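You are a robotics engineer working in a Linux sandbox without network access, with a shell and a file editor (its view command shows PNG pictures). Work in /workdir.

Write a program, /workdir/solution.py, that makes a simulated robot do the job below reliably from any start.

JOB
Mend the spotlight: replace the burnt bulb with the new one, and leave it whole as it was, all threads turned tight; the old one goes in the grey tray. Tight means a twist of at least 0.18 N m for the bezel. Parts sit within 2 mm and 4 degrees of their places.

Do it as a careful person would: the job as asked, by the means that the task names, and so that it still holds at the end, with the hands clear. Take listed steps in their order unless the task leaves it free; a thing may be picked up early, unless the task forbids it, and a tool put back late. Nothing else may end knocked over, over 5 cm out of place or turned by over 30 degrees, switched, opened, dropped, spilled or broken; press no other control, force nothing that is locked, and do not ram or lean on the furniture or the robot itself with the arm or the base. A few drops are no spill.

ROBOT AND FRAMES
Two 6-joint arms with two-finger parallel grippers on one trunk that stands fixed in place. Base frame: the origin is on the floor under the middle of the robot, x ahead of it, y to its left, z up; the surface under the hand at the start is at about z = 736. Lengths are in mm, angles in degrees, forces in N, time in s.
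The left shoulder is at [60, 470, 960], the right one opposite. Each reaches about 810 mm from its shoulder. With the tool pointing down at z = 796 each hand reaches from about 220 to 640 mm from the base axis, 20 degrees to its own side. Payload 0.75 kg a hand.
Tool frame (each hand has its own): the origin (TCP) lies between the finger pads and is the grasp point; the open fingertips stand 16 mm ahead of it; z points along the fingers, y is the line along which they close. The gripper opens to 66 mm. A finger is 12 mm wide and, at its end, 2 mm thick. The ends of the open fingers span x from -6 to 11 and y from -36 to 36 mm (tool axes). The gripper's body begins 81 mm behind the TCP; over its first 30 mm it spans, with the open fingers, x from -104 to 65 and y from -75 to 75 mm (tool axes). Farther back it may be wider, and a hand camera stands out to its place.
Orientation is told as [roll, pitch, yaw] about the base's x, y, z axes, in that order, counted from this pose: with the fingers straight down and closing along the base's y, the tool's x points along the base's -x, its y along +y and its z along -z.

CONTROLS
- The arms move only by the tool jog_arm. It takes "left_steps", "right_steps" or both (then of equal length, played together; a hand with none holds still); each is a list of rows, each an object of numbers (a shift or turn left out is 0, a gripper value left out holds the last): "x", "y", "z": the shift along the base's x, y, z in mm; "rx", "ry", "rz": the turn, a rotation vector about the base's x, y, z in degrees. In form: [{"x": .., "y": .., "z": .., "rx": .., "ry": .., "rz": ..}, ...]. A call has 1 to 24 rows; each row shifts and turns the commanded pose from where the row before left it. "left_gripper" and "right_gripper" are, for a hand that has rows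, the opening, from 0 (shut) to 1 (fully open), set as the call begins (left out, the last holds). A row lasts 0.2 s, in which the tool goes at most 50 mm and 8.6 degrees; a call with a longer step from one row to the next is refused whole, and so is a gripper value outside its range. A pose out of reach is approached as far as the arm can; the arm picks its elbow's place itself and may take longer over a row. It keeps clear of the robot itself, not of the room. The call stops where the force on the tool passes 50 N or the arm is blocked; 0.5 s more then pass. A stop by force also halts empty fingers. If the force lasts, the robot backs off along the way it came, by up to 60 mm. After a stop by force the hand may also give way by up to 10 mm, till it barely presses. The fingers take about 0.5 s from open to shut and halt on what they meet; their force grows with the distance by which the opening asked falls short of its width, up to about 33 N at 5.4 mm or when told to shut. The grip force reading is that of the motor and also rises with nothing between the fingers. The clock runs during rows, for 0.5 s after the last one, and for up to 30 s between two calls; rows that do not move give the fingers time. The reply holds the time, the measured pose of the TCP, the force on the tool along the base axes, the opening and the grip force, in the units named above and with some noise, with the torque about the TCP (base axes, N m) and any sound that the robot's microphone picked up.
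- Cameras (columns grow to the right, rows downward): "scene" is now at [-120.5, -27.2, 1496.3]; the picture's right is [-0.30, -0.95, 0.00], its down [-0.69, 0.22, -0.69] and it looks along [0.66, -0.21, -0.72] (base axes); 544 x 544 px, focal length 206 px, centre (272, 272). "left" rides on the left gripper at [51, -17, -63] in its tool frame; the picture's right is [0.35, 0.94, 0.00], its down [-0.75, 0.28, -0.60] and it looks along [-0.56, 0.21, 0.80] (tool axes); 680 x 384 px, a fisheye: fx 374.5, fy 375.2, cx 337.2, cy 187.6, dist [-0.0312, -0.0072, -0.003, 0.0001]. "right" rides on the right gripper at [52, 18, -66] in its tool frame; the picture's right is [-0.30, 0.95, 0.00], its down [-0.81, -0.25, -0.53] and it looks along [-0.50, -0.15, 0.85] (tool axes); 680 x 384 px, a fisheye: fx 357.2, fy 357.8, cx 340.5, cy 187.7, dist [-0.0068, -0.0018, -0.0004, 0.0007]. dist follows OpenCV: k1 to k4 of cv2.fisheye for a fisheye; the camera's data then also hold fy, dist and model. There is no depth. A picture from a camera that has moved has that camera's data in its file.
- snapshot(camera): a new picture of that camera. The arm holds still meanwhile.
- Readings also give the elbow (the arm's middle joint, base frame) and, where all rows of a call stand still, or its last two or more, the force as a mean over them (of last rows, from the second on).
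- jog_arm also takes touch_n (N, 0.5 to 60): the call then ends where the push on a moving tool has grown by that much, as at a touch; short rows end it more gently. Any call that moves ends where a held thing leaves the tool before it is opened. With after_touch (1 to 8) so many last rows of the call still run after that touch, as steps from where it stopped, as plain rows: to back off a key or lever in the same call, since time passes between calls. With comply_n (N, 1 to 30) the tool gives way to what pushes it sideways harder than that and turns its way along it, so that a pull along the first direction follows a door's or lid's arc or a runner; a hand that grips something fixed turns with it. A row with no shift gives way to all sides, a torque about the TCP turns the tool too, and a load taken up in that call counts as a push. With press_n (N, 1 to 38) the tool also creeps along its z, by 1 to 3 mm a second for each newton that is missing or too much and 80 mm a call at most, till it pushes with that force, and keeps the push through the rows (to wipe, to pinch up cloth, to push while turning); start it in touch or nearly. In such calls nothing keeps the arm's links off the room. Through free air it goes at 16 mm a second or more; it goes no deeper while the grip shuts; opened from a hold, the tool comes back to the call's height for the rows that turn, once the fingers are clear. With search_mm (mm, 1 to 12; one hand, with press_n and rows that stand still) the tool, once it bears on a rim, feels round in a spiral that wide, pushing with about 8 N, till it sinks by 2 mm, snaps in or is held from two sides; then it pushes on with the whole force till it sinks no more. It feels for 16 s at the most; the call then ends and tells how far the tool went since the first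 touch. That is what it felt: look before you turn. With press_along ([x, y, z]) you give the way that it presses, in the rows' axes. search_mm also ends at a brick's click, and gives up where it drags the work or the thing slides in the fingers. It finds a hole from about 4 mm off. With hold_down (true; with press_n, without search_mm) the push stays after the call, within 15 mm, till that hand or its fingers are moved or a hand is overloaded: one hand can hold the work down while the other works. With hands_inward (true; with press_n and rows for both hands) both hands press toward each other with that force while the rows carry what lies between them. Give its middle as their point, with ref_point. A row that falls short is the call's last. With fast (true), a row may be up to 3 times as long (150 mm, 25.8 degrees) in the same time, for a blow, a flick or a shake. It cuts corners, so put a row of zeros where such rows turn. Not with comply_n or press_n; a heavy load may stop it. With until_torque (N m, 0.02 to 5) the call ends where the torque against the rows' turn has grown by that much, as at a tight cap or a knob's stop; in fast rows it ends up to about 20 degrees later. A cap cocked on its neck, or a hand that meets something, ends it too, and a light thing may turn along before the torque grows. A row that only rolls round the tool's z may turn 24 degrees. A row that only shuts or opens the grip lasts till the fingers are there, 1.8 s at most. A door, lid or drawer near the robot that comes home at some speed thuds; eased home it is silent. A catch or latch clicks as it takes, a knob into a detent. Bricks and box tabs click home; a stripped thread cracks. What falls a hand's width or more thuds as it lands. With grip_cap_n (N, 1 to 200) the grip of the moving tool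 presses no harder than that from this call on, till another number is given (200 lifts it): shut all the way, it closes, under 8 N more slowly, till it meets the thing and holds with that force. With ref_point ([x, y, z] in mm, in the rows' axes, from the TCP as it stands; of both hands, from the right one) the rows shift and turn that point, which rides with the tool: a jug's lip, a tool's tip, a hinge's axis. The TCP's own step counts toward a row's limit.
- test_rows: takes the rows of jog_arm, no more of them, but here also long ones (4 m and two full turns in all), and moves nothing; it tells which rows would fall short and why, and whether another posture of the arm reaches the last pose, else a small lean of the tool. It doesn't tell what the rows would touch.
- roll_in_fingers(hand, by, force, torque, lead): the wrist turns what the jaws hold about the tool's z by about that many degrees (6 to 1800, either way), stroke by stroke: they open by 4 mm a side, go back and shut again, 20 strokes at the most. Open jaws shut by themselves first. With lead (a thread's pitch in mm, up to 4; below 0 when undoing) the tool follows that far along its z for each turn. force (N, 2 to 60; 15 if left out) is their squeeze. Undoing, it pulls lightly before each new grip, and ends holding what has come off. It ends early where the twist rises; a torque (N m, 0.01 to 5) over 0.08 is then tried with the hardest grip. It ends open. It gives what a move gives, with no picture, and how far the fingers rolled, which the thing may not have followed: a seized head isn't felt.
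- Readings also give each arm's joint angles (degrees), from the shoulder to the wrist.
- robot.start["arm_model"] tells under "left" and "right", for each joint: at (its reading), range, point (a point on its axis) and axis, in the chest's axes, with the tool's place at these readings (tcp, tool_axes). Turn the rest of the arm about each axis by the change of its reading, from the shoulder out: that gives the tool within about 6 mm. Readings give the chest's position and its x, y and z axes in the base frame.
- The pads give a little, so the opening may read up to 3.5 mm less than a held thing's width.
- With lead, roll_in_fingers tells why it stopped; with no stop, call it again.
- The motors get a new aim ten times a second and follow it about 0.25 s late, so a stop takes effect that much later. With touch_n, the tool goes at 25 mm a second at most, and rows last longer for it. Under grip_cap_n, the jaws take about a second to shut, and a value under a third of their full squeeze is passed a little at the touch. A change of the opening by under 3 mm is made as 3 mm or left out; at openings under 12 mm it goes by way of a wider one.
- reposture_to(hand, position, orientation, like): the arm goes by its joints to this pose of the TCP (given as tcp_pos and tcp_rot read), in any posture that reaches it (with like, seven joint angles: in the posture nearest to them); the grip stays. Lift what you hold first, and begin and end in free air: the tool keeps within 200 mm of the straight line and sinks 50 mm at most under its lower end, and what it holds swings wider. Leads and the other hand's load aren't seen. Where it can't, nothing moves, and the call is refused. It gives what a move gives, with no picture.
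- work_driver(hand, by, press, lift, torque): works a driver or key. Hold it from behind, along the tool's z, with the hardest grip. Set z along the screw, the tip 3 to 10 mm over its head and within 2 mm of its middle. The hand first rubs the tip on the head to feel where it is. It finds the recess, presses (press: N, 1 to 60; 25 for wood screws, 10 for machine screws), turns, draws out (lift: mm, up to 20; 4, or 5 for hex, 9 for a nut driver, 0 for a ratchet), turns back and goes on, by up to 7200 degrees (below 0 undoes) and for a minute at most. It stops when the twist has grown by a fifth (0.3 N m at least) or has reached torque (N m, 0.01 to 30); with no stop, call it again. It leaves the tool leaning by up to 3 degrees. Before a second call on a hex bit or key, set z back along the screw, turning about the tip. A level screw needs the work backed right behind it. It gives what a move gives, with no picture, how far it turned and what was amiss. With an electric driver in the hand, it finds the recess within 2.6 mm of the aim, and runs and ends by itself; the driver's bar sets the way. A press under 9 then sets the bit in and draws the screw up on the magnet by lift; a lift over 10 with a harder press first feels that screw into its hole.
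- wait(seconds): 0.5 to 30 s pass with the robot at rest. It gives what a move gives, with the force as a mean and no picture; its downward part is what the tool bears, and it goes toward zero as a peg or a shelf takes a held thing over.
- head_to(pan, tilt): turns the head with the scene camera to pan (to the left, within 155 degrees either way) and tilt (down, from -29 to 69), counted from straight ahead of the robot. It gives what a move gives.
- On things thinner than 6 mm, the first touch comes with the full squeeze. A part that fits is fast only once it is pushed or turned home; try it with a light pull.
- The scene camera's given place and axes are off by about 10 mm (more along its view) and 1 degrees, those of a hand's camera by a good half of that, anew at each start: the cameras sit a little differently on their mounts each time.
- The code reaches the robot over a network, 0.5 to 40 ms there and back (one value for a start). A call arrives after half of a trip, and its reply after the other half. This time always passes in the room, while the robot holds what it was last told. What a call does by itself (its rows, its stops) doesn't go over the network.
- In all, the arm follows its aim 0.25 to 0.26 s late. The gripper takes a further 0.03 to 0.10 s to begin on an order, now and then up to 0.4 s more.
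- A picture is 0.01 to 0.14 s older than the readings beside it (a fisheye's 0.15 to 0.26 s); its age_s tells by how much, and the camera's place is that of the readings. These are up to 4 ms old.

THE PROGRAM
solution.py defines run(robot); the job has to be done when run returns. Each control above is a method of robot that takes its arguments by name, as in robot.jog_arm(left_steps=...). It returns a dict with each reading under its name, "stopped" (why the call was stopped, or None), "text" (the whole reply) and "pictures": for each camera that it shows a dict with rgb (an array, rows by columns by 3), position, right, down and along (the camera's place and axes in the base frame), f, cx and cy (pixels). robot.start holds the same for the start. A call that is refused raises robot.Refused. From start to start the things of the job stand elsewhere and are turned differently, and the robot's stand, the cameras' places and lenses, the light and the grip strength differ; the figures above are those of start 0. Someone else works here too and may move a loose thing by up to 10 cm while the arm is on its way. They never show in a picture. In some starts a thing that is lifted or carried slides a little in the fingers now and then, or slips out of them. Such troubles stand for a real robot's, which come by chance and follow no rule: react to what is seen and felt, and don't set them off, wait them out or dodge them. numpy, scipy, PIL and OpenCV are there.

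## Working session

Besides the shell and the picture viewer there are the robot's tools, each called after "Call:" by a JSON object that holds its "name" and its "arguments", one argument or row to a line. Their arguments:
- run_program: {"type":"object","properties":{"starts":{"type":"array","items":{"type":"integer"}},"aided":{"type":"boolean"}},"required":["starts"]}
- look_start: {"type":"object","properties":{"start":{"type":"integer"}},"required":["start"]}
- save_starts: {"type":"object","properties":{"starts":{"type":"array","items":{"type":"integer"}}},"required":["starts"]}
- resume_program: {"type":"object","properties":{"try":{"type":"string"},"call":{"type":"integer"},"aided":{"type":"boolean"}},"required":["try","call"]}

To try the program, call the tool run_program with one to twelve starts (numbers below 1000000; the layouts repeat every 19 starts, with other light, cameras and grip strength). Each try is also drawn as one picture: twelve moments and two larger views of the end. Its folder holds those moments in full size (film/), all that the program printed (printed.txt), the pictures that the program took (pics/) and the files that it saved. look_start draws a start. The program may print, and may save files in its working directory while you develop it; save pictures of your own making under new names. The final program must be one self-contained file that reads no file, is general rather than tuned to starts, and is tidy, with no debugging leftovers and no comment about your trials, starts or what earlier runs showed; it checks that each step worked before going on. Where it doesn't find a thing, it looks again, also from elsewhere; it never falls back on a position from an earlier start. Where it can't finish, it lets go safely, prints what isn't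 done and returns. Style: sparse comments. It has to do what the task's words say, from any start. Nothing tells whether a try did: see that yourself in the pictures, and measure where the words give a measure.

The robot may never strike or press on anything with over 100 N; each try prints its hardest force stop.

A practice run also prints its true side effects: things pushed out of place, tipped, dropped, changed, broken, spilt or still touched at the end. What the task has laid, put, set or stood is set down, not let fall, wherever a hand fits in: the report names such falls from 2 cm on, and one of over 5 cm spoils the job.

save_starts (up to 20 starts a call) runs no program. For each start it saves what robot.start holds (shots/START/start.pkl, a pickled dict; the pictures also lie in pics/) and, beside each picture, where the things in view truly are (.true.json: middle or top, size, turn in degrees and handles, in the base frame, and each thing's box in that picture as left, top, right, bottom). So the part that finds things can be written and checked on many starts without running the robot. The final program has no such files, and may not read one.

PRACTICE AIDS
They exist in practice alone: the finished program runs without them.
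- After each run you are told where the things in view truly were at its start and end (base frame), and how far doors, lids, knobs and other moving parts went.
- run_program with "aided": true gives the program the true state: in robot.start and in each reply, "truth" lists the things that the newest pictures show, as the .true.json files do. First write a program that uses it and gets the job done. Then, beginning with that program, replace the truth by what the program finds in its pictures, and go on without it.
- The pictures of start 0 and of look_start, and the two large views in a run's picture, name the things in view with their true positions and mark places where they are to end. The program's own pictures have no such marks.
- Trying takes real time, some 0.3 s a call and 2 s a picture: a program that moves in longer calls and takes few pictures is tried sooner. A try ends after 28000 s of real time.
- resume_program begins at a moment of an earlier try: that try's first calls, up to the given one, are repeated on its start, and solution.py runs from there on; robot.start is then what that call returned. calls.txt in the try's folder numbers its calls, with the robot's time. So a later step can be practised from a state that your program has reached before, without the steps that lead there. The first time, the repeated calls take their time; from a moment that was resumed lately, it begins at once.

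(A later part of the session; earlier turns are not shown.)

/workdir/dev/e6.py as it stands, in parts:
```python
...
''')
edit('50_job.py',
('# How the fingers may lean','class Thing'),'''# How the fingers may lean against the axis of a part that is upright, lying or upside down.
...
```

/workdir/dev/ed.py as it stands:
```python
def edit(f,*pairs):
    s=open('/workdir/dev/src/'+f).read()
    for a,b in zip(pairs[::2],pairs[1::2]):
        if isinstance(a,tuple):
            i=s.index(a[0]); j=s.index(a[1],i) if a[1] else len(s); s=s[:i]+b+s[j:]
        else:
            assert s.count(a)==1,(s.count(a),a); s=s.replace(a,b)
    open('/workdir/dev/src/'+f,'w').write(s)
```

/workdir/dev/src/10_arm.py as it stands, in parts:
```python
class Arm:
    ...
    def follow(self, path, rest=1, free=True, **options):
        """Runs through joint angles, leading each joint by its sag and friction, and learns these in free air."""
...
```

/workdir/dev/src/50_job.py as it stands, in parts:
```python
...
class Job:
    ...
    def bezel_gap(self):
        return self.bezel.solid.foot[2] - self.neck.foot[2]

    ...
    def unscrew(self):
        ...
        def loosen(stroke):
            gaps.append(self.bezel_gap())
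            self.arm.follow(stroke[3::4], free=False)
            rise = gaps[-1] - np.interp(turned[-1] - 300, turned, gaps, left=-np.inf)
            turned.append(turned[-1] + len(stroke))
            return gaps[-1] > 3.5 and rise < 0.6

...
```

Call:
{"name": "run_program", "arguments": {
  "starts": [300,301,302,303,304,305,306,307,308,309],
  "aided": false
}}

```text
start 300: the program ran to its end; ended at 1146 s after 717 calls; force stops 0; side effects: none; picture: runs/032_start300/film.png
truly, at the start (base frame, mm): new bulb middle [330.0, 134.0, 754.0], turned 134.0 degrees; reflector middle [462.0, 50.0, 812.0], turned -79.0 degrees; lens middle [462.0, 50.0, 830.0], turned -79.0 degrees; bezel middle [462.0, 50.0, 810.0], turned -79.0 degrees; grey tray top [442.0, -74.0, 745.0], turned -84.0 degrees; red plug middle [325.0, 289.0, 749.0], turned -79.0 degrees; white plug middle [362.0, 309.0, 749.0], turned -79.0 degrees; scrap tray middle [442.0, -74.0, 753.0], turned -84.0 degrees; black plug middle [285.0, 286.0, 749.0], turned -79.0 degrees; yellow plug middle [399.0, 323.0, 749.0], turned -79.0 degrees; blue plug middle [441.0, 320.0, 749.0], turned -79.0 degrees; lamp body middle [462.0, 50.0, 769.0], turned -79.0 degrees; terminal block middle [404.0, -254.0, 760.0], turned -80.0 degrees; lamp leaflet middle [649.0, 111.0, 866.0], turned -74.0 degrees; terminal block middle [501.0, -263.0, 760.0], turned -113.0 degrees; terminal block middle [394.0, -321.0, 760.0], turned -79.0 degrees
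truly, at the end (base frame, mm): reflector middle [461.0, 51.0, 812.0], turned -78.0 degrees; lens middle [461.0, 51.0, 830.0], turned -77.0 degrees; bezel middle [462.0, 50.0, 810.0], turned -36.0 degrees; burnt bulb middle [443.0, -70.0, 757.0], turned -99.0 degrees; grey tray top [442.0, -74.0, 745.0], turned -84.0 degrees; black plug middle [285.0, 286.0, 749.0], turned -79.0 degrees; red plug middle [325.0, 289.0, 749.0], turned -79.0 degrees; white plug middle [362.0, 309.0, 749.0], turned -79.0 degrees; terminal block middle [383.0, -455.0, 760.0], turned -31.0 degrees; terminal block middle [394.0, -321.0, 760.0], turned -79.0 degrees; yellow plug middle [399.0, 323.0, 749.0], turned -79.0 degrees; terminal block middle [429.0, -376.0, 760.0], turned -87.0 degrees; blue plug middle [441.0, 320.0, 749.0], turned -79.0 degrees; terminal block middle [404.0, -254.0, 760.0], turned -80.0 degrees; terminal block middle [457.0, -302.0, 760.0], turned -74.0 degrees; terminal block middle [482.0, -425.0, 760.0], turned -91.0 degrees
The spotlight is mended.

start 301: the program ran to its end; ended at 1047 s after 664 calls; force stops 0; side effects: none; picture: runs/032_start301/film.png
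truly, at the start (base frame, mm): new bulb middle [381.0, 80.0, 756.0], turned -139.0 degrees; reflector middle [467.0, 129.0, 813.0], turned -80.0 degrees; lens middle [467.0, 129.0, 831.0], turned -80.0 degrees; bezel middle [467.0, 129.0, 811.0], turned -80.0 degrees; grey tray top [480.0, -4.0, 748.0], turned -68.0 degrees; lamp body middle [467.0, 129.0, 771.0], turned -80.0 degrees; terminal block middle [381.0, -157.0, 761.0], turned -103.0 degrees; red plug middle [336.0, 371.0, 751.0], turned -80.0 degrees; black plug middle [296.0, 369.0, 751.0], turned -80.0 degrees; white plug middle [374.0, 390.0, 751.0], turned -80.0 degrees; yellow plug middle [412.0, 403.0, 751.0], turned -80.0 degrees; terminal block middle [390.0, -241.0, 761.0], turned -80.0 degrees; blue plug middle [453.0, 399.0, 751.0], turned -80.0 degrees; terminal block middle [451.0, -205.0, 761.0], turned -90.0 degrees; scrap tray middle [480.0, -4.0, 756.0], turned -68.0 degrees; terminal block middle [416.0, -284.0, 761.0], turned -90.0 degrees
truly, at the end (base frame, mm): reflector middle [468.0, 129.0, 813.0], turned -76.0 degrees; lens middle [469.0, 129.0, 831.0], turned -77.0 degrees; bezel middle [468.0, 129.0, 811.0], turned 47.0 degrees; burnt bulb middle [480.0, -6.0, 760.0], turned -103.0 degrees; grey tray top [481.0, -7.0, 748.0], turned -68.0 degrees; black plug middle [296.0, 369.0, 751.0], turned -80.0 degrees; terminal block middle [376.0, -336.0, 761.0], turned -95.0 degrees; red plug middle [336.0, 371.0, 751.0], turned -80.0 degrees; white plug middle [374.0, 390.0, 751.0], turned -80.0 degrees; yellow plug middle [412.0, 403.0, 751.0], turned -80.0 degrees; terminal block middle [437.0, -344.0, 761.0], turned -56.0 degrees; terminal block middle [416.0, -284.0,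 761.0], turned -90.0 degrees; terminal block middle [390.0, -241.0, 761.0], turned -80.0 degrees; blue plug middle [453.0, 399.0, 751.0], turned -80.0 degrees; terminal block middle [477.0, -273.0, 761.0], turned -80.0 degrees; terminal base middle [467.0, -531.0, 801.0], turned -80.0 degrees
The spotlight is mended.

start 302: the program crashed; ended at 407 s after 226 calls; force stops 0; side effects: sl bezel is still touched; picture: runs/032_start302/film.png
truly, at the start (base frame, mm): new bulb middle [358.0, 57.0, 742.0], turned 113.0 degrees; reflector middle [438.0, 110.0, 798.0], turned -87.0 degrees; lens middle [438.0, 110.0, 815.0], turned -87.0 degrees; bezel middle [438.0, 110.0, 796.0], turned -87.0 degrees; grey tray top [486.0, 7.0, 735.0], turned -78.0 degrees; terminal block middle [380.0, -162.0, 749.0], turned -100.0 degrees; white plug middle [378.0, 380.0, 738.0], turned -87.0 degrees; yellow plug middle [417.0, 389.0, 738.0], turned -87.0 degrees; red plug middle [338.0, 366.0, 738.0], turned -87.0 degrees; blue plug middle [458.0, 379.0, 738.0], turned -87.0 degrees; black plug middle [298.0, 369.0, 738.0], turned -87.0 degrees; terminal block middle [284.0, -207.0, 749.0], turned -82.0 degrees; scrap tray middle [486.0, 7.0, 744.0], turned -78.0 degrees; terminal block middle [430.0, -217.0, 749.0], turned -68.0 degrees; lamp body middle [438.0, 110.0, 757.0], turned -87.0 degrees; terminal block middle [369.0, -251.0, 749.0], turned -136.0 degrees
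truly, at the end (base frame, mm): new bulb middle [358.0, 57.0, 742.0], turned 113.0 degrees; reflector middle [438.0, 109.0, 798.0], turned -84.0 degrees; lens middle [438.0, 110.0, 815.0], turned -73.0 degrees; bezel middle [438.0, 109.0, 800.0], turned 1.0 degrees; grey tray top [486.0, 7.0, 735.0], turned -78.0 degrees; lamp body middle [438.0, 110.0, 757.0], turned -86.0 degrees; scrap tray middle [486.0, 7.0, 744.0], turned -78.0 degrees; lamp leaflet middle [638.0, 147.0, 857.0], turned -87.0 degrees; blue plug middle [458.0, 379.0, 738.0], turned -87.0 degrees; terminal block middle [380.0, -162.0, 749.0], turned -100.0 degrees; red plug middle [338.0, 366.0, 738.0], turned -87.0 degrees; white plug middle [378.0, 380.0, 738.0], turned -87.0 degrees; yellow plug middle [417.0, 389.0, 738.0], turned -87.0 degrees; terminal block middle [298.0, -372.0, 749.0], turned -77.0 degrees; terminal block middle [318.0, -295.0, 749.0], turned -87.0 degrees; black plug middle [298.0, 369.0, 738.0], turned -87.0 degrees
Trying again: the left arm stopped: stopped in row 18 (left hand): the held thing left the tool; the commanded pose is now the measured one
Trying again: the left arm stopped: stopped in row 17 (left hand): the held thing left the tool; the commanded pose is now the measured one
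Traceback (most recent call last):
  File "solution.py", line 1493, in run
    steps[0][1]()
    ~~~~~~~~~~~^^
  File "solution.py", line 1443, in open_lamp
    self.bring(part, self.free_spots, self.is_aside)
    ~~~~~~~~~~^^^^^^^^^^^^^^^^^^^^^^^^^^^^^^^^^^^^^^
  File "solution.py", line 1340, in bring
    self.unscrew()
    ~~~~~~~~~~~~^^
  File "solution.py", line 1422, in unscrew
    self.turn_bezel(1, loosen)
    ~~~~~~~~~~~~~~~^^^^^^^^^^^
  File "solution.py", line 1398, in turn_bezel
    enough = play(self.take_bezel(sense))
  File "solution.py", line 1418, in loosen
    rise = gaps[-1] - np.interp(turned[-1] - 300, turned, gaps, left=-np.inf)
                      ~~~~~~~~~^^^^^^^^^^^^^^^^^^^^^^^^^^^^^^^^^^^^^^^^^^^^^^
ValueError: fp and xp are not of the same length.

start 303: the program ran to its end; ended at 1057 s after 643 calls; force stops 0; side effects: none; picture: runs/032_start303/film.png
truly, at the start (base frame, mm): new bulb middle [457.0, -260.0, 752.0], turned -61.0 degrees; reflector middle [460.0, -152.0, 815.0], turned -100.0 degrees; lens middle [460.0, -152.0, 835.0], turned -100.0 degrees; bezel middle [460.0, -152.0, 813.0], turned -100.0 degrees; grey tray top [379.0, -29.0, 743.0], turned 168.0 degrees; black plug middle [380.0, 132.0, 746.0], turned -100.0 degrees; red plug middle [419.0, 120.0, 746.0], turned -100.0 degrees; scrap tray middle [379.0, -29.0, 751.0], turned 168.0 degrees; terminal block middle [383.0, -382.0, 757.0], turned -127.0 degrees; white plug middle [460.0, 125.0, 746.0], turned -100.0 degrees; terminal block middle [345.0, -447.0, 757.0], turned -43.0 degrees; yellow plug middle [501.0, 126.0, 746.0], turned -100.0 degrees; terminal block middle [430.0, -500.0, 757.0], turned -134.0 degrees; terminal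 block middle [342.0, -503.0, 757.0], turned -111.0 degrees; blue plug middle [538.0, 107.0, 746.0], turned -100.0 degrees; lamp body middle [460.0, -152.0, 769.0], turned -100.0 degrees
truly, at the end (base frame, mm): reflector middle [461.0, -151.0, 815.0], turned -100.0 degrees; lens middle [461.0, -151.0, 835.0], turned -100.0 degrees; bezel middle [460.0, -151.0, 813.0], turned -91.0 degrees; burnt bulb middle [377.0, -28.0, 756.0], turned -84.0 degrees; grey tray top [379.0, -29.0, 743.0], turned 168.0 degrees; terminal block middle [383.0, -382.0, 757.0], turned -127.0 degrees; terminal block middle [345.0, -447.0, 757.0], turned -43.0 degrees; terminal block middle [237.0, -434.0, 757.0], turned -102.0 degrees; terminal block middle [267.0, -502.0, 757.0], turned -109.0 degrees; terminal block middle [207.0, -473.0, 757.0], turned -105.0 degrees; terminal block middle [342.0, -503.0, 757.0], turned -111.0 degrees; terminal block middle [430.0, -500.0, 757.0], turned -134.0 degrees; terminal block middle [219.0, -571.0, 757.0], turned -65.0 degrees; terminal block middle [450.0, -576.0, 757.0], turned -125.0 degrees; terminal block middle [343.0, -639.0, 757.0], turned -86.0 degrees; lamp body middle [460.0, -151.0, 769.0], turned -100.0 degrees
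The spotlight is mended.

start 304: the program ran to its end; ended at 1162 s after 690 calls; force stops 0; side effects: none; picture: runs/032_start304/film.png
truly, at the start (base frame, mm): new bulb middle [372.0, 52.0, 750.0], turned -159.0 degrees; reflector middle [479.0, 91.0, 813.0], turned -76.0 degrees; lens middle [479.0, 91.0, 834.0], turned -76.0 degrees; bezel middle [479.0, 91.0, 811.0], turned -76.0 degrees; grey tray top [508.0, -63.0, 740.0], turned -92.0 degrees; blue plug middle [447.0, 359.0, 743.0], turned -76.0 degrees; yellow plug middle [406.0, 361.0, 743.0], turned -76.0 degrees; white plug middle [368.0, 345.0, 743.0], turned -76.0 degrees; red plug middle [332.0, 324.0, 743.0], turned -76.0 degrees; lamp body middle [479.0, 91.0, 766.0], turned -76.0 degrees; lamp leaflet middle [642.0, 138.0, 860.0], turned -80.0 degrees; black plug middle [292.0, 319.0, 743.0], turned -76.0 degrees; terminal block middle [415.0, -238.0, 754.0], turned -76.0 degrees; terminal block middle [440.0, -277.0, 754.0], turned -58.0 degrees; scrap tray middle [508.0, -63.0, 748.0], turned -92.0 degrees; terminal block middle [411.0, -342.0, 754.0], turned -54.0 degrees
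truly, at the end (base frame, mm): reflector middle [479.0, 91.0, 813.0], turned -76.0 degrees; lens middle [479.0, 91.0, 834.0], turned -75.0 degrees; bezel middle [480.0, 91.0, 811.0], turned 34.0 degrees; burnt bulb middle [509.0, -61.0, 753.0], turned -116.0 degrees; grey tray top [508.0, -63.0, 740.0], turned -92.0 degrees; black plug middle [292.0, 319.0, 743.0], turned -76.0 degrees; red plug middle [332.0, 324.0, 743.0], turned -76.0 degrees; white plug middle [368.0, 345.0, 743.0], turned -76.0 degrees; terminal block middle [410.0, -424.0, 754.0], turned -38.0 degrees; terminal block middle [411.0, -342.0, 754.0], turned -54.0 degrees; yellow plug middle [406.0, 361.0, 743.0], turned -76.0 degrees; blue plug middle [447.0, 359.0, 743.0], turned -76.0 degrees; terminal block middle [440.0, -277.0, 754.0], turned -58.0 degrees; terminal block middle [415.0, -238.0, 754.0], turned -76.0 degrees; terminal block middle [506.0, -301.0, 754.0], turned -73.0 degrees; terminal block middle [523.0, -371.0, 754.0], turned -87.0 degrees
The spotlight is mended.

start 305: the program ran to its end; ended at 1155 s after 697 calls; force stops 0; side effects: none; picture: runs/032_start305/film.png
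truly, at the start (base frame, mm): new bulb middle [561.0, -29.0, 750.0], turned -48.0 degrees; reflector middle [476.0, 52.0, 806.0], turned -82.0 degrees; lens middle [476.0, 52.0, 824.0], turned -82.0 degrees; bezel middle [476.0, 52.0, 804.0], turned -82.0 degrees; grey tray top [399.0, -17.0, 742.0], turned -72.0 degrees; scrap tray middle [399.0, -17.0, 750.0], turned -72.0 degrees; terminal block middle [350.0, -263.0, 755.0], turned -98.0 degrees; black plug middle [314.0, 299.0, 745.0], turned -82.0 degrees; lamp body middle [476.0, 52.0, 765.0], turned -82.0 degrees; red plug middle [354.0, 299.0, 745.0], turned -82.0 degrees; terminal block middle [430.0, -245.0, 755.0], turned -130.0 degrees; white plug middle [392.0, 316.0, 745.0], turned -82.0 degrees; terminal block middle [385.0, -314.0, 755.0], turned -82.0 degrees; yellow plug middle [431.0, 329.0, 745.0], turned -82.0 degrees; blue plug middle [472.0, 322.0, 745.0], turned -82.0 degrees; terminal block middle [482.0, -295.0, 755.0], turned -63.0 degrees
truly, at the end (base frame, mm): reflector middle [477.0, 53.0, 806.0], turned -81.0 degrees; lens middle [476.0, 53.0, 824.0], turned -81.0 degrees; bezel middle [476.0, 52.0, 804.0], turned -114.0 degrees; burnt bulb middle [401.0, -15.0, 754.0], turned -108.0 degrees; grey tray top [399.0, -17.0, 742.0], turned -72.0 degrees; terminal block middle [366.0, -442.0, 755.0], turned -46.0 degrees; terminal block middle [391.0, -361.0, 755.0], turned -82.0 degrees; black plug middle [314.0, 299.0, 745.0], turned -82.0 degrees; terminal block middle [385.0, -314.0, 755.0], turned -82.0 degrees; red plug middle [354.0, 299.0, 745.0], turned -82.0 degrees; terminal block middle [426.0, -396.0, 755.0], turned -79.0 degrees; terminal block middle [350.0,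 -263.0, 755.0], turned -98.0 degrees; white plug middle [392.0, 316.0, 745.0], turned -82.0 degrees; yellow plug middle [431.0, 329.0, 745.0], turned -82.0 degrees; terminal block middle [430.0, -245.0, 755.0], turned -130.0 degrees; blue plug middle [472.0, 322.0, 745.0], turned -82.0 degrees
The spotlight is mended.

start 306: the program ran to its end; ended at 1020 s after 638 calls; force stops 0; side effects: none; picture: runs/032_start306/film.png
truly, at the start (base frame, mm): new bulb middle [372.0, 289.0, 749.0], turned -130.0 degrees; reflector middle [482.0, 199.0, 813.0], turned -75.0 degrees; lens middle [482.0, 199.0, 832.0], turned -75.0 degrees; bezel middle [482.0, 199.0, 811.0], turned 108.0 degrees; grey tray top [436.0, 34.0, 740.0], turned -99.0 degrees; scrap tray middle [436.0, 34.0, 748.0], turned -99.0 degrees; terminal block middle [408.0, -111.0, 753.0], turned -50.0 degrees; terminal block middle [478.0, -116.0, 753.0], turned -117.0 degrees; blue plug middle [446.0, 467.0, 743.0], turned -75.0 degrees; yellow plug middle [405.0, 468.0, 743.0], turned -75.0 degrees; white plug middle [368.0, 451.0, 743.0], turned -75.0 degrees; terminal block middle [435.0, -176.0, 753.0], turned -75.0 degrees; red plug middle [332.0, 430.0, 743.0], turned -75.0 degrees; lamp body middle [482.0, 199.0, 766.0], turned -75.0 degrees; black plug middle [292.0, 425.0, 743.0], turned -75.0 degrees; terminal block middle [538.0, -146.0, 753.0], turned -55.0 degrees
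truly, at the end (base frame, mm): reflector middle [482.0, 199.0, 813.0], turned -73.0 degrees; lens middle [482.0, 199.0, 832.0], turned -70.0 degrees; bezel middle [482.0, 199.0, 810.0], turned 16.0 degrees; burnt bulb middle [437.0, 32.0, 753.0], turned -89.0 degrees; grey tray top [437.0, 33.0, 740.0], turned -99.0 degrees; black plug middle [292.0, 425.0, 743.0], turned -75.0 degrees; red plug middle [332.0, 430.0, 743.0], turned -75.0 degrees; white plug middle [368.0, 451.0, 743.0], turned -75.0 degrees; yellow plug middle [405.0, 468.0, 743.0], turned -75.0 degrees; terminal block middle [427.0, -279.0, 753.0], turned -129.0 degrees; blue plug middle [446.0, 467.0, 743.0], turned -75.0 degrees; terminal block middle [424.0, -225.0, 753.0], turned -69.0 degrees; lamp body middle [482.0, 199.0, 766.0], turned -76.0 degrees; terminal block middle [435.0, -176.0, 753.0], turned -75.0 degrees; terminal base middle [534.0, -459.0, 786.0], turned -75.0 degrees; terminal block middle [515.0, -224.0, 753.0], turned -67.0 degrees
The spotlight is mended.

start 307: the program ran to its end; ended at 1177 s after 710 calls; force stops 0; side effects: none; picture: runs/032_start307/film.png
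truly, at the start (base frame, mm): new bulb middle [410.0, 137.0, 758.0], turned 175.0 degrees; reflector middle [472.0, -68.0, 818.0], turned -83.0 degrees; lens middle [472.0, -68.0, 836.0], turned -83.0 degrees; bezel middle [472.0, -68.0, 815.0], turned -83.0 degrees; grey tray top [432.0, -193.0, 749.0], turned -94.0 degrees; red plug middle [355.0, 181.0, 753.0], turned -83.0 degrees; black plug middle [314.0, 181.0, 753.0], turned -83.0 degrees; scrap tray middle [432.0, -193.0, 757.0], turned -94.0 degrees; white plug middle [393.0, 197.0, 753.0], turned -83.0 degrees; yellow plug middle [432.0, 209.0, 753.0], turned -83.0 degrees; lamp body middle [472.0, -68.0, 773.0], turned -83.0 degrees; terminal block middle [465.0, -335.0, 762.0], turned -117.0 degrees; blue plug middle [473.0, 202.0, 753.0], turned -83.0 degrees; terminal block middle [403.0, -403.0, 762.0], turned -59.0 degrees; terminal block middle [348.0, -433.0, 762.0], turned -110.0 degrees; terminal block middle [473.0, -416.0, 762.0], turned -65.0 degrees
truly, at the end (base frame, mm): new bulb middle [472.0, -68.0, 798.0], turned 104.0 degrees; reflector middle [472.0, -68.0, 818.0], turned -84.0 degrees; lens middle [472.0, -68.0, 836.0], turned -84.0 degrees; bezel middle [472.0, -68.0, 815.0], turned -31.0 degrees; burnt bulb middle [432.0, -192.0, 762.0], turned -91.0 degrees; grey tray top [432.0, -193.0, 749.0], turned -94.0 degrees; terminal block middle [348.0, -433.0, 762.0], turned -110.0 degrees; terminal block middle [403.0, -403.0, 762.0], turned -59.0 degrees; terminal block middle [380.0, -480.0, 762.0], turned -83.0 degrees; terminal block middle [465.0, -335.0, 762.0], turned -117.0 degrees; terminal block middle [473.0, -416.0, 762.0], turned -65.0 degrees; terminal block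 middle [478.0, -472.0, 762.0], turned -88.0 degrees; terminal block middle [359.0, -567.0, 762.0], turned -55.0 degrees; black plug middle [314.0, 181.0, 753.0], turned -83.0 degrees; white plug middle [393.0, 197.0, 753.0], turned -83.0 degrees; red plug middle [355.0, 181.0, 753.0], turned -83.0 degrees
The spotlight is mended.

start 308: the program ran to its end; ended at 1018 s after 628 calls; force stops 0; side effects: none; picture: runs/032_start308/film.png
truly, at the start (base frame, mm): new bulb middle [318.0, -128.0, 757.0], turned -94.0 degrees; reflector middle [460.0, -106.0, 816.0], turned -101.0 degrees; lens middle [460.0, -106.0, 834.0], turned -101.0 degrees; bezel middle [460.0, -106.0, 815.0], turned 127.0 degrees; grey tray top [339.0, -221.0, 748.0], turned -107.0 degrees; black plug middle [385.0, 180.0, 752.0], turned -101.0 degrees; red plug middle [424.0, 167.0, 752.0], turned -101.0 degrees; white plug middle [465.0, 171.0, 752.0], turned -101.0 degrees; yellow plug middle [506.0, 171.0, 752.0], turned -101.0 degrees; lamp body middle [460.0, -106.0, 772.0], turned -101.0 degrees; blue plug middle [543.0, 151.0, 752.0], turned -101.0 degrees; scrap tray middle [339.0, -221.0, 757.0], turned -107.0 degrees; terminal block middle [282.0, -375.0, 764.0], turned -102.0 degrees; lamp leaflet middle [622.0, -132.0, 869.0], turned -98.0 degrees; terminal block middle [315.0, -430.0, 764.0], turned -73.0 degrees; terminal block middle [232.0, -401.0, 764.0], turned -138.0 degrees
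truly, at the end (base frame, mm): new bulb middle [460.0, -105.0, 796.0], turned -108.0 degrees; reflector middle [459.0, -105.0, 816.0], turned -105.0 degrees; lens middle [459.0, -105.0, 834.0], turned -105.0 degrees; bezel middle [460.0, -106.0, 814.0], turned 16.0 degrees; burnt bulb middle [336.0, -217.0, 761.0], turned -102.0 degrees; grey tray top [339.0, -221.0, 748.0], turned -107.0 degrees; terminal block middle [282.0, -375.0, 764.0], turned -102.0 degrees; terminal block middle [315.0, -430.0, 764.0], turned -73.0 degrees; terminal block middle [232.0, -401.0, 764.0], turned -138.0 degrees; terminal block middle [388.0, -442.0, 764.0], turned -88.0 degrees; terminal block middle [212.0, -467.0, 764.0], turned -70.0 degrees; terminal block middle [300.0, -508.0, 764.0], turned -79.0 degrees; scrap tray middle [339.0, -221.0, 757.0], turned -107.0 degrees; terminal block middle [430.0, -487.0, 764.0], turned -104.0 degrees; terminal block middle [220.0, -538.0, 764.0], turned -116.0 degrees; terminal block middle [328.0, -553.0, 764.0], turned -100.0 degrees
The spotlight is mended.

start 309: the program ran to its end; ended at 1132 s after 677 calls; force stops 0; side effects: none; picture: runs/032_start309/film.png
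truly, at the start (base frame, mm): new bulb middle [443.0, -165.0, 747.0], turned 81.0 degrees; reflector middle [478.0, -83.0, 803.0], turned -98.0 degrees; lens middle [478.0, -83.0, 820.0], turned -98.0 degrees; bezel middle [478.0, -83.0, 801.0], turned -98.0 degrees; grey tray top [363.0, -167.0, 740.0], turned -94.0 degrees; terminal block middle [393.0, -362.0, 754.0], turned -86.0 degrees; terminal block middle [383.0, -428.0, 754.0], turned -95.0 degrees; terminal block middle [484.0, -465.0, 754.0], turned -142.0 degrees; terminal block middle [439.0, -475.0, 754.0], turned -147.0 degrees; terminal block middle [360.0, -467.0, 754.0], turned -98.0 degrees; terminal block middle [307.0, -356.0, 754.0], turned -110.0 degrees; terminal block middle [358.0, -528.0, 754.0], turned -110.0 degrees; terminal block middle [266.0, -437.0, 754.0], turned -72.0 degrees; black plug middle [391.0, 199.0, 743.0], turned -98.0 degrees; terminal block middle [251.0, -382.0, 754.0], turned -91.0 degrees; red plug middle [430.0, 188.0, 743.0], turned -98.0 degrees
truly, at the end (base frame, mm): new bulb middle [478.0, -82.0, 785.0], turned 29.0 degrees; reflector middle [478.0, -82.0, 803.0], turned -98.0 degrees; lens middle [478.0, -82.0, 820.0], turned -105.0 degrees; bezel middle [478.0, -82.0, 801.0], turned -54.0 degrees; burnt bulb middle [365.0, -165.0, 751.0], turned -97.0 degrees; grey tray top [363.0, -167.0, 740.0], turned -94.0 degrees; terminal block middle [307.0, -356.0, 754.0], turned -110.0 degrees; terminal block middle [251.0, -382.0, 754.0], turned -91.0 degrees; terminal block middle [266.0, -437.0, 754.0], turned -72.0 degrees; terminal block middle [383.0, -428.0, 754.0], turned -95.0 degrees; terminal block middle [393.0, -362.0, 754.0], turned -86.0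 degrees; terminal block middle [360.0, -467.0, 754.0], turned -98.0 degrees; terminal block middle [225.0, -486.0, 754.0], turned -111.0 degrees; terminal block middle [358.0, -528.0, 754.0], turned -110.0 degrees; terminal block middle [439.0, -475.0, 754.0], turned -147.0 degrees; terminal block middle [484.0, -465.0, 754.0], turned -142.0 degrees
The spotlight is mended.
```

```bash
cd /workdir/runs/032_start302 && ls; grep -n -i "left the\|stop" calls.txt | cut -c1-200; sed -n 196,228p calls.txt | cut -c1-220
```

```text
calls.txt
film
film.png
pics
printed.txt
solution.py
196 361.7 s jog_arm
197 364.5 s jog_arm
198 365.6 s jog_arm
199 366.4 s reposture_to
200 368.7 s jog_arm
201 369.4 s jog_arm
202 369.5 s snapshot
203 370.2 s reposture_to
204 373.2 s jog_arm
205 373.9 s jog_arm
206 373.9 s snapshot
207 374.7 s reposture_to
208 377.6 s jog_arm
209 378.4 s jog_arm
210 378.4 s snapshot
211 380.0 s reposture_to
212 385.1 s jog_arm
213 385.9 s jog_arm
214 385.9 s snapshot
215 387.2 s jog_arm
216 389.2 s jog_arm
217 389.9 s jog_arm
218 389.9 s snapshot
219 391.3 s jog_arm
220 392.4 s jog_arm
221 393.6 s jog_arm
222 394.7 s jog_arm
223 395.4 s jog_arm
224 396.8 s jog_arm
225 402.3 s jog_arm
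226 406.8 s jog_arm
```

View /workdir/runs/032_start302/film.png

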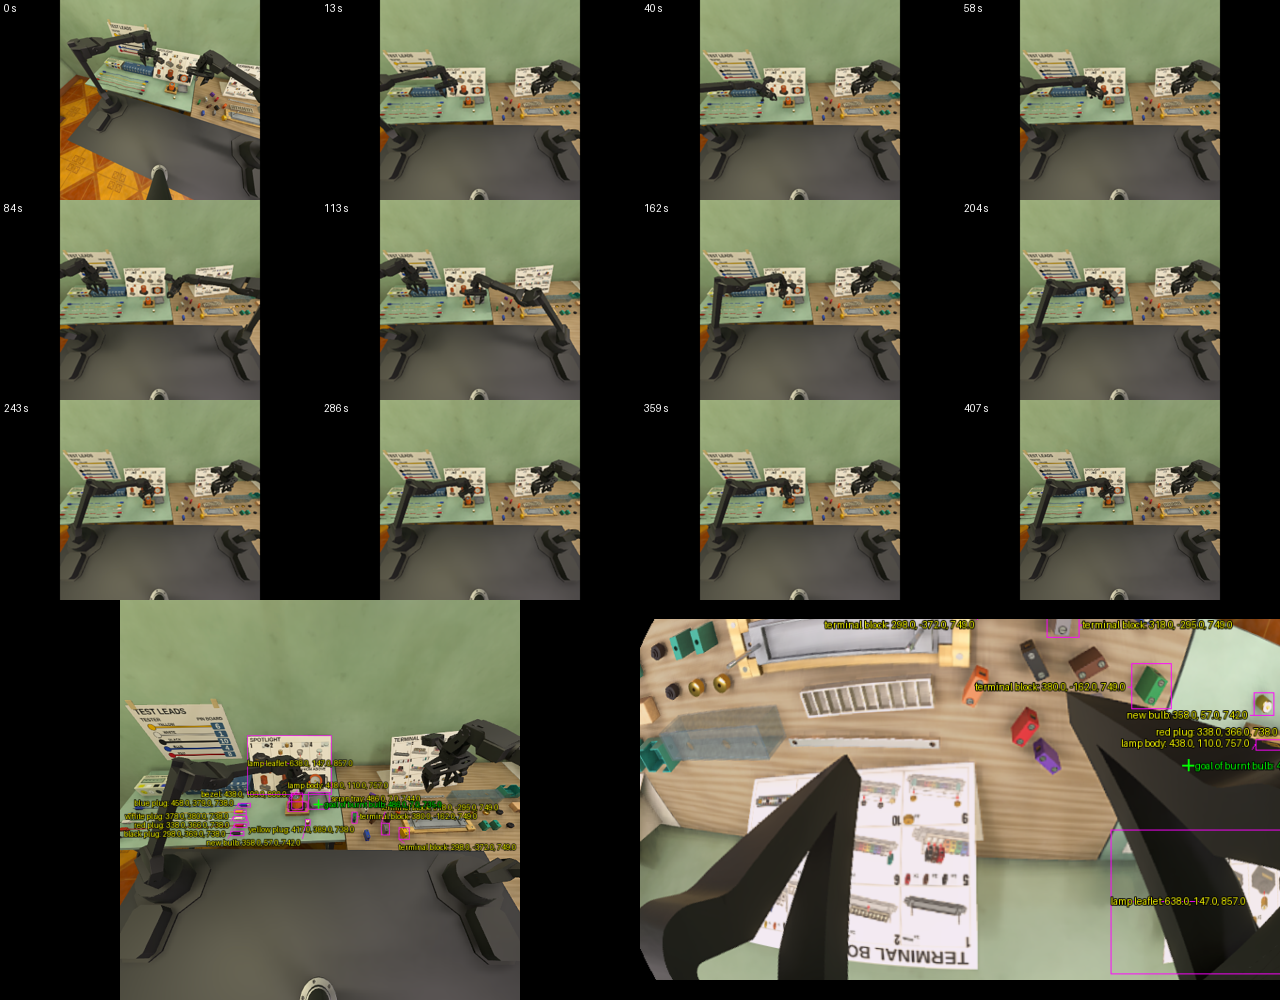

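```bash
cd /workdir/dev && python3 - <<'E'
from ed import edit
edit('50_job.py','''            gaps.append(self.bezel_gap())
            self.arm.follow(stroke[3::4], free=False)
''','''            self.arm.follow(stroke[3::4], free=False)
            gaps.append(self.bezel_gap())
''')
E
./mk.sh
```

```text
(no output)
```

Call:
{"name": "run_program", "arguments": {
  "starts": [302,321,340,359],
  "aided": true
}}

```text
start 302: the program ran to its end; ended at 1024 s after 646 calls; force stops 0; side effects: none; picture: runs/033_start302/film.png
truly, at the start (base frame, mm): new bulb middle [358.0, 57.0, 742.0], turned 113.0 degrees; reflector middle [438.0, 110.0, 798.0], turned -87.0 degrees; lens middle [438.0, 110.0, 815.0], turned -87.0 degrees; bezel middle [438.0, 110.0, 796.0], turned -87.0 degrees; grey tray top [486.0, 7.0, 735.0], turned -78.0 degrees; terminal block middle [380.0, -162.0, 749.0], turned -100.0 degrees; white plug middle [378.0, 380.0, 738.0], turned -87.0 degrees; yellow plug middle [417.0, 389.0, 738.0], turned -87.0 degrees; red plug middle [338.0, 366.0, 738.0], turned -87.0 degrees; blue plug middle [458.0, 379.0, 738.0], turned -87.0 degrees; black plug middle [298.0, 369.0, 738.0], turned -87.0 degrees; terminal block middle [284.0, -207.0, 749.0], turned -82.0 degrees; scrap tray middle [486.0, 7.0, 744.0], turned -78.0 degrees; terminal block middle [430.0, -217.0, 749.0], turned -68.0 degrees; lamp body middle [438.0, 110.0, 757.0], turned -87.0 degrees; terminal block middle [369.0, -251.0, 749.0], turned -136.0 degrees
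truly, at the end (base frame, mm): new bulb middle [439.0, 110.0, 780.0], turned 125.0 degrees; reflector middle [438.0, 109.0, 798.0], turned -82.0 degrees; lens middle [438.0, 109.0, 815.0], turned -83.0 degrees; bezel middle [438.0, 110.0, 796.0], turned -1.0 degrees; burnt bulb middle [486.0, 5.0, 747.0], turned -58.0 degrees; grey tray top [486.0, 7.0, 735.0], turned -78.0 degrees; terminal block middle [298.0, -372.0, 749.0], turned -77.0 degrees; black plug middle [298.0, 369.0, 738.0], turned -87.0 degrees; red plug middle [338.0, 366.0, 738.0], turned -87.0 degrees; terminal block middle [318.0, -295.0, 749.0], turned -87.0 degrees; terminal block middle [375.0, -314.0, 749.0], turned -55.0 degrees; white plug middle [378.0, 380.0, 738.0], turned -87.0 degrees; terminal block middle [416.0, -377.0, 749.0], turned -111.0 degrees; yellow plug middle [417.0, 389.0, 738.0], turned -87.0 degrees; terminal block middle [369.0, -251.0, 749.0], turned -136.0 degrees; blue plug middle [458.0, 379.0, 738.0], turned -87.0 degrees
#642 The spotlight is mended.
cpu 62 real 871 ['#634 END bezel level [-0.6  0.3  0.1]']

start 321: the program ran to its end; ended at 988 s after 630 calls; force stops 0; side effects: none; picture: runs/033_start321/film.png
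truly, at the start (base frame, mm): new bulb middle [358.0, 57.0, 742.0], turned 113.0 degrees; reflector middle [438.0, 110.0, 798.0], turned -87.0 degrees; lens middle [438.0, 110.0, 815.0], turned -87.0 degrees; bezel middle [438.0, 110.0, 796.0], turned -87.0 degrees; grey tray top [486.0, 8.0, 735.0], turned -78.0 degrees; terminal block middle [380.0, -162.0, 749.0], turned -100.0 degrees; scrap tray middle [486.0, 8.0, 744.0], turned -78.0 degrees; lamp body middle [438.0, 110.0, 757.0], turned -87.0 degrees; terminal block middle [285.0, -207.0, 749.0], turned -82.0 degrees; terminal block middle [430.0, -217.0, 749.0], turned -68.0 degrees; terminal block middle [369.0, -251.0, 749.0], turned -136.0 degrees; terminal block middle [318.0, -294.0, 749.0], turned -87.0 degrees; red plug middle [338.0, 366.0, 738.0], turned -87.0 degrees; black plug middle [298.0, 369.0, 738.0], turned -87.0 degrees; terminal block middle [375.0, -314.0, 749.0], turned -55.0 degrees; terminal block middle [508.0, -271.0, 749.0], turned -39.0 degrees
truly, at the end (base frame, mm): new bulb middle [438.0, 110.0, 780.0], turned 123.0 degrees; reflector middle [439.0, 109.0, 798.0], turned -87.0 degrees; lens middle [439.0, 109.0, 815.0], turned -86.0 degrees; bezel middle [438.0, 110.0, 796.0], turned 7.0 degrees; burnt bulb middle [485.0, 4.0, 747.0], turned -59.0 degrees; grey tray top [486.0, 8.0, 735.0], turned -78.0 degrees; terminal block middle [299.0, -372.0, 749.0], turned -77.0 degrees; black plug middle [298.0, 369.0, 738.0], turned -87.0 degrees; red plug middle [338.0, 366.0, 738.0], turned -87.0 degrees; terminal block middle [318.0, -294.0, 749.0], turned -87.0 degrees; terminal block middle [375.0, -314.0, 749.0], turned -55.0 degrees; white plug middle [378.0, 380.0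, 738.0], turned -87.0 degrees; terminal block middle [416.0, -377.0, 749.0], turned -111.0 degrees; yellow plug middle [417.0, 389.0, 738.0], turned -87.0 degrees; terminal block middle [369.0, -251.0, 749.0], turned -136.0 degrees; blue plug middle [458.0, 379.0, 738.0], turned -87.0 degrees
#626 The spotlight is mended.
cpu 62 real 824 ['#618 END bezel level [ 0.3  0.  -0.1]']

start 340: the program ran to its end; ended at 1032 s after 636 calls; force stops 0; side effects: none; picture: runs/033_start340/film.png
truly, at the start (base frame, mm): new bulb middle [358.0, 57.0, 742.0], turned 113.0 degrees; reflector middle [438.0, 110.0, 798.0], turned -87.0 degrees; lens middle [438.0, 110.0, 815.0], turned -87.0 degrees; bezel middle [438.0, 110.0, 796.0], turned -87.0 degrees; grey tray top [486.0, 8.0, 735.0], turned -78.0 degrees; red plug middle [338.0, 366.0, 738.0], turned -87.0 degrees; white plug middle [378.0, 380.0, 738.0], turned -87.0 degrees; terminal block middle [380.0, -162.0, 749.0], turned -100.0 degrees; black plug middle [298.0, 369.0, 738.0], turned -87.0 degrees; yellow plug middle [417.0, 389.0, 738.0], turned -87.0 degrees; blue plug middle [458.0, 379.0, 738.0], turned -87.0 degrees; terminal block middle [285.0, -207.0, 749.0], turned -82.0 degrees; lamp body middle [438.0, 110.0, 757.0], turned -87.0 degrees; terminal block middle [430.0, -217.0, 749.0], turned -68.0 degrees; terminal block middle [369.0, -251.0, 749.0], turned -136.0 degrees; scrap tray middle [486.0, 8.0, 744.0], turned -78.0 degrees
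truly, at the end (base frame, mm): new bulb middle [438.0, 110.0, 780.0], turned 160.0 degrees; reflector middle [438.0, 111.0, 798.0], turned -87.0 degrees; lens middle [437.0, 111.0, 815.0], turned -87.0 degrees; bezel middle [438.0, 110.0, 796.0], turned 2.0 degrees; burnt bulb middle [485.0, 5.0, 747.0], turned -63.0 degrees; grey tray top [486.0, 8.0, 735.0], turned -78.0 degrees; terminal block middle [299.0, -372.0, 749.0], turned -77.0 degrees; black plug middle [298.0, 369.0, 738.0], turned -87.0 degrees; red plug middle [338.0, 366.0, 738.0], turned -87.0 degrees; terminal block middle [318.0, -294.0, 749.0], turned -87.0 degrees; terminal block middle [375.0, -314.0, 749.0], turned -55.0 degrees; white plug middle [378.0, 380.0, 738.0], turned -87.0 degrees; terminal block middle [416.0, -377.0, 749.0], turned -111.0 degrees; yellow plug middle [417.0, 389.0, 738.0], turned -87.0 degrees; terminal block middle [369.0, -251.0, 749.0], turned -136.0 degrees; blue plug middle [458.0, 379.0, 738.0], turned -87.0 degrees
#324 Trying again: the new bulb is not where it was
#632 The spotlight is mended.
cpu 63 real 858 ['#623 END bezel level [-0.3  0.4 -0.2]']

start 359: the program ran to its end; ended at 977 s after 599 calls; force stops 0; side effects: none; picture: runs/033_start359/film.png
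truly, at the start (base frame, mm): new bulb middle [358.0, 57.0, 742.0], turned 113.0 degrees; reflector middle [438.0, 110.0, 798.0], turned -87.0 degrees; lens middle [438.0, 110.0, 815.0], turned -87.0 degrees; bezel middle [438.0, 110.0, 796.0], turned -87.0 degrees; grey tray top [486.0, 7.0, 735.0], turned -78.0 degrees; terminal block middle [380.0, -162.0, 749.0], turned -100.0 degrees; white plug middle [378.0, 380.0, 738.0], turned -87.0 degrees; red plug middle [338.0, 366.0, 738.0], turned -87.0 degrees; scrap tray middle [486.0, 7.0, 744.0], turned -78.0 degrees; yellow plug middle [417.0, 389.0, 738.0], turned -87.0 degrees; terminal block middle [284.0, -207.0, 749.0], turned -82.0 degrees; blue plug middle [458.0, 379.0, 738.0], turned -87.0 degrees; black plug middle [298.0, 369.0, 738.0], turned -87.0 degrees; lamp body middle [438.0, 110.0, 757.0], turned -87.0 degrees; terminal block middle [430.0, -217.0, 749.0], turned -68.0 degrees; terminal block middle [369.0, -251.0, 749.0], turned -136.0 degrees
truly, at the end (base frame, mm): new bulb middle [438.0, 110.0, 780.0], turned 123.0 degrees; reflector middle [438.0, 110.0, 798.0], turned -86.0 degrees; lens middle [438.0, 110.0, 815.0], turned -85.0 degrees; bezel middle [438.0, 110.0, 796.0], turned 1.0 degrees; burnt bulb middle [487.0, 4.0, 747.0], turned -76.0 degrees; grey tray top [486.0, 7.0, 735.0], turned -78.0 degrees; terminal block middle [298.0, -372.0, 749.0], turned -77.0 degrees; black plug middle [298.0, 369.0, 738.0], turned -87.0 degrees; red plug middle [338.0, 366.0, 738.0], turned -87.0 degrees; terminal block middle [318.0, -295.0, 749.0], turned -87.0 degrees; terminal block middle [375.0, -314.0, 749.0], turned -55.0 degrees; white plug middle [378.0, 380.0, 738.0], turned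 -87.0 degrees; terminal block middle [416.0, -377.0, 749.0], turned -111.0 degrees; yellow plug middle [417.0, 389.0, 738.0], turned -87.0 degrees; terminal block middle [369.0, -251.0, 749.0], turned -136.0 degrees; blue plug middle [458.0, 379.0, 738.0], turned -87.0 degrees
#595 The spotlight is mended.
cpu 63 real 801 ['#587 END bezel level [ 0.4 -0.   0.4]']
```

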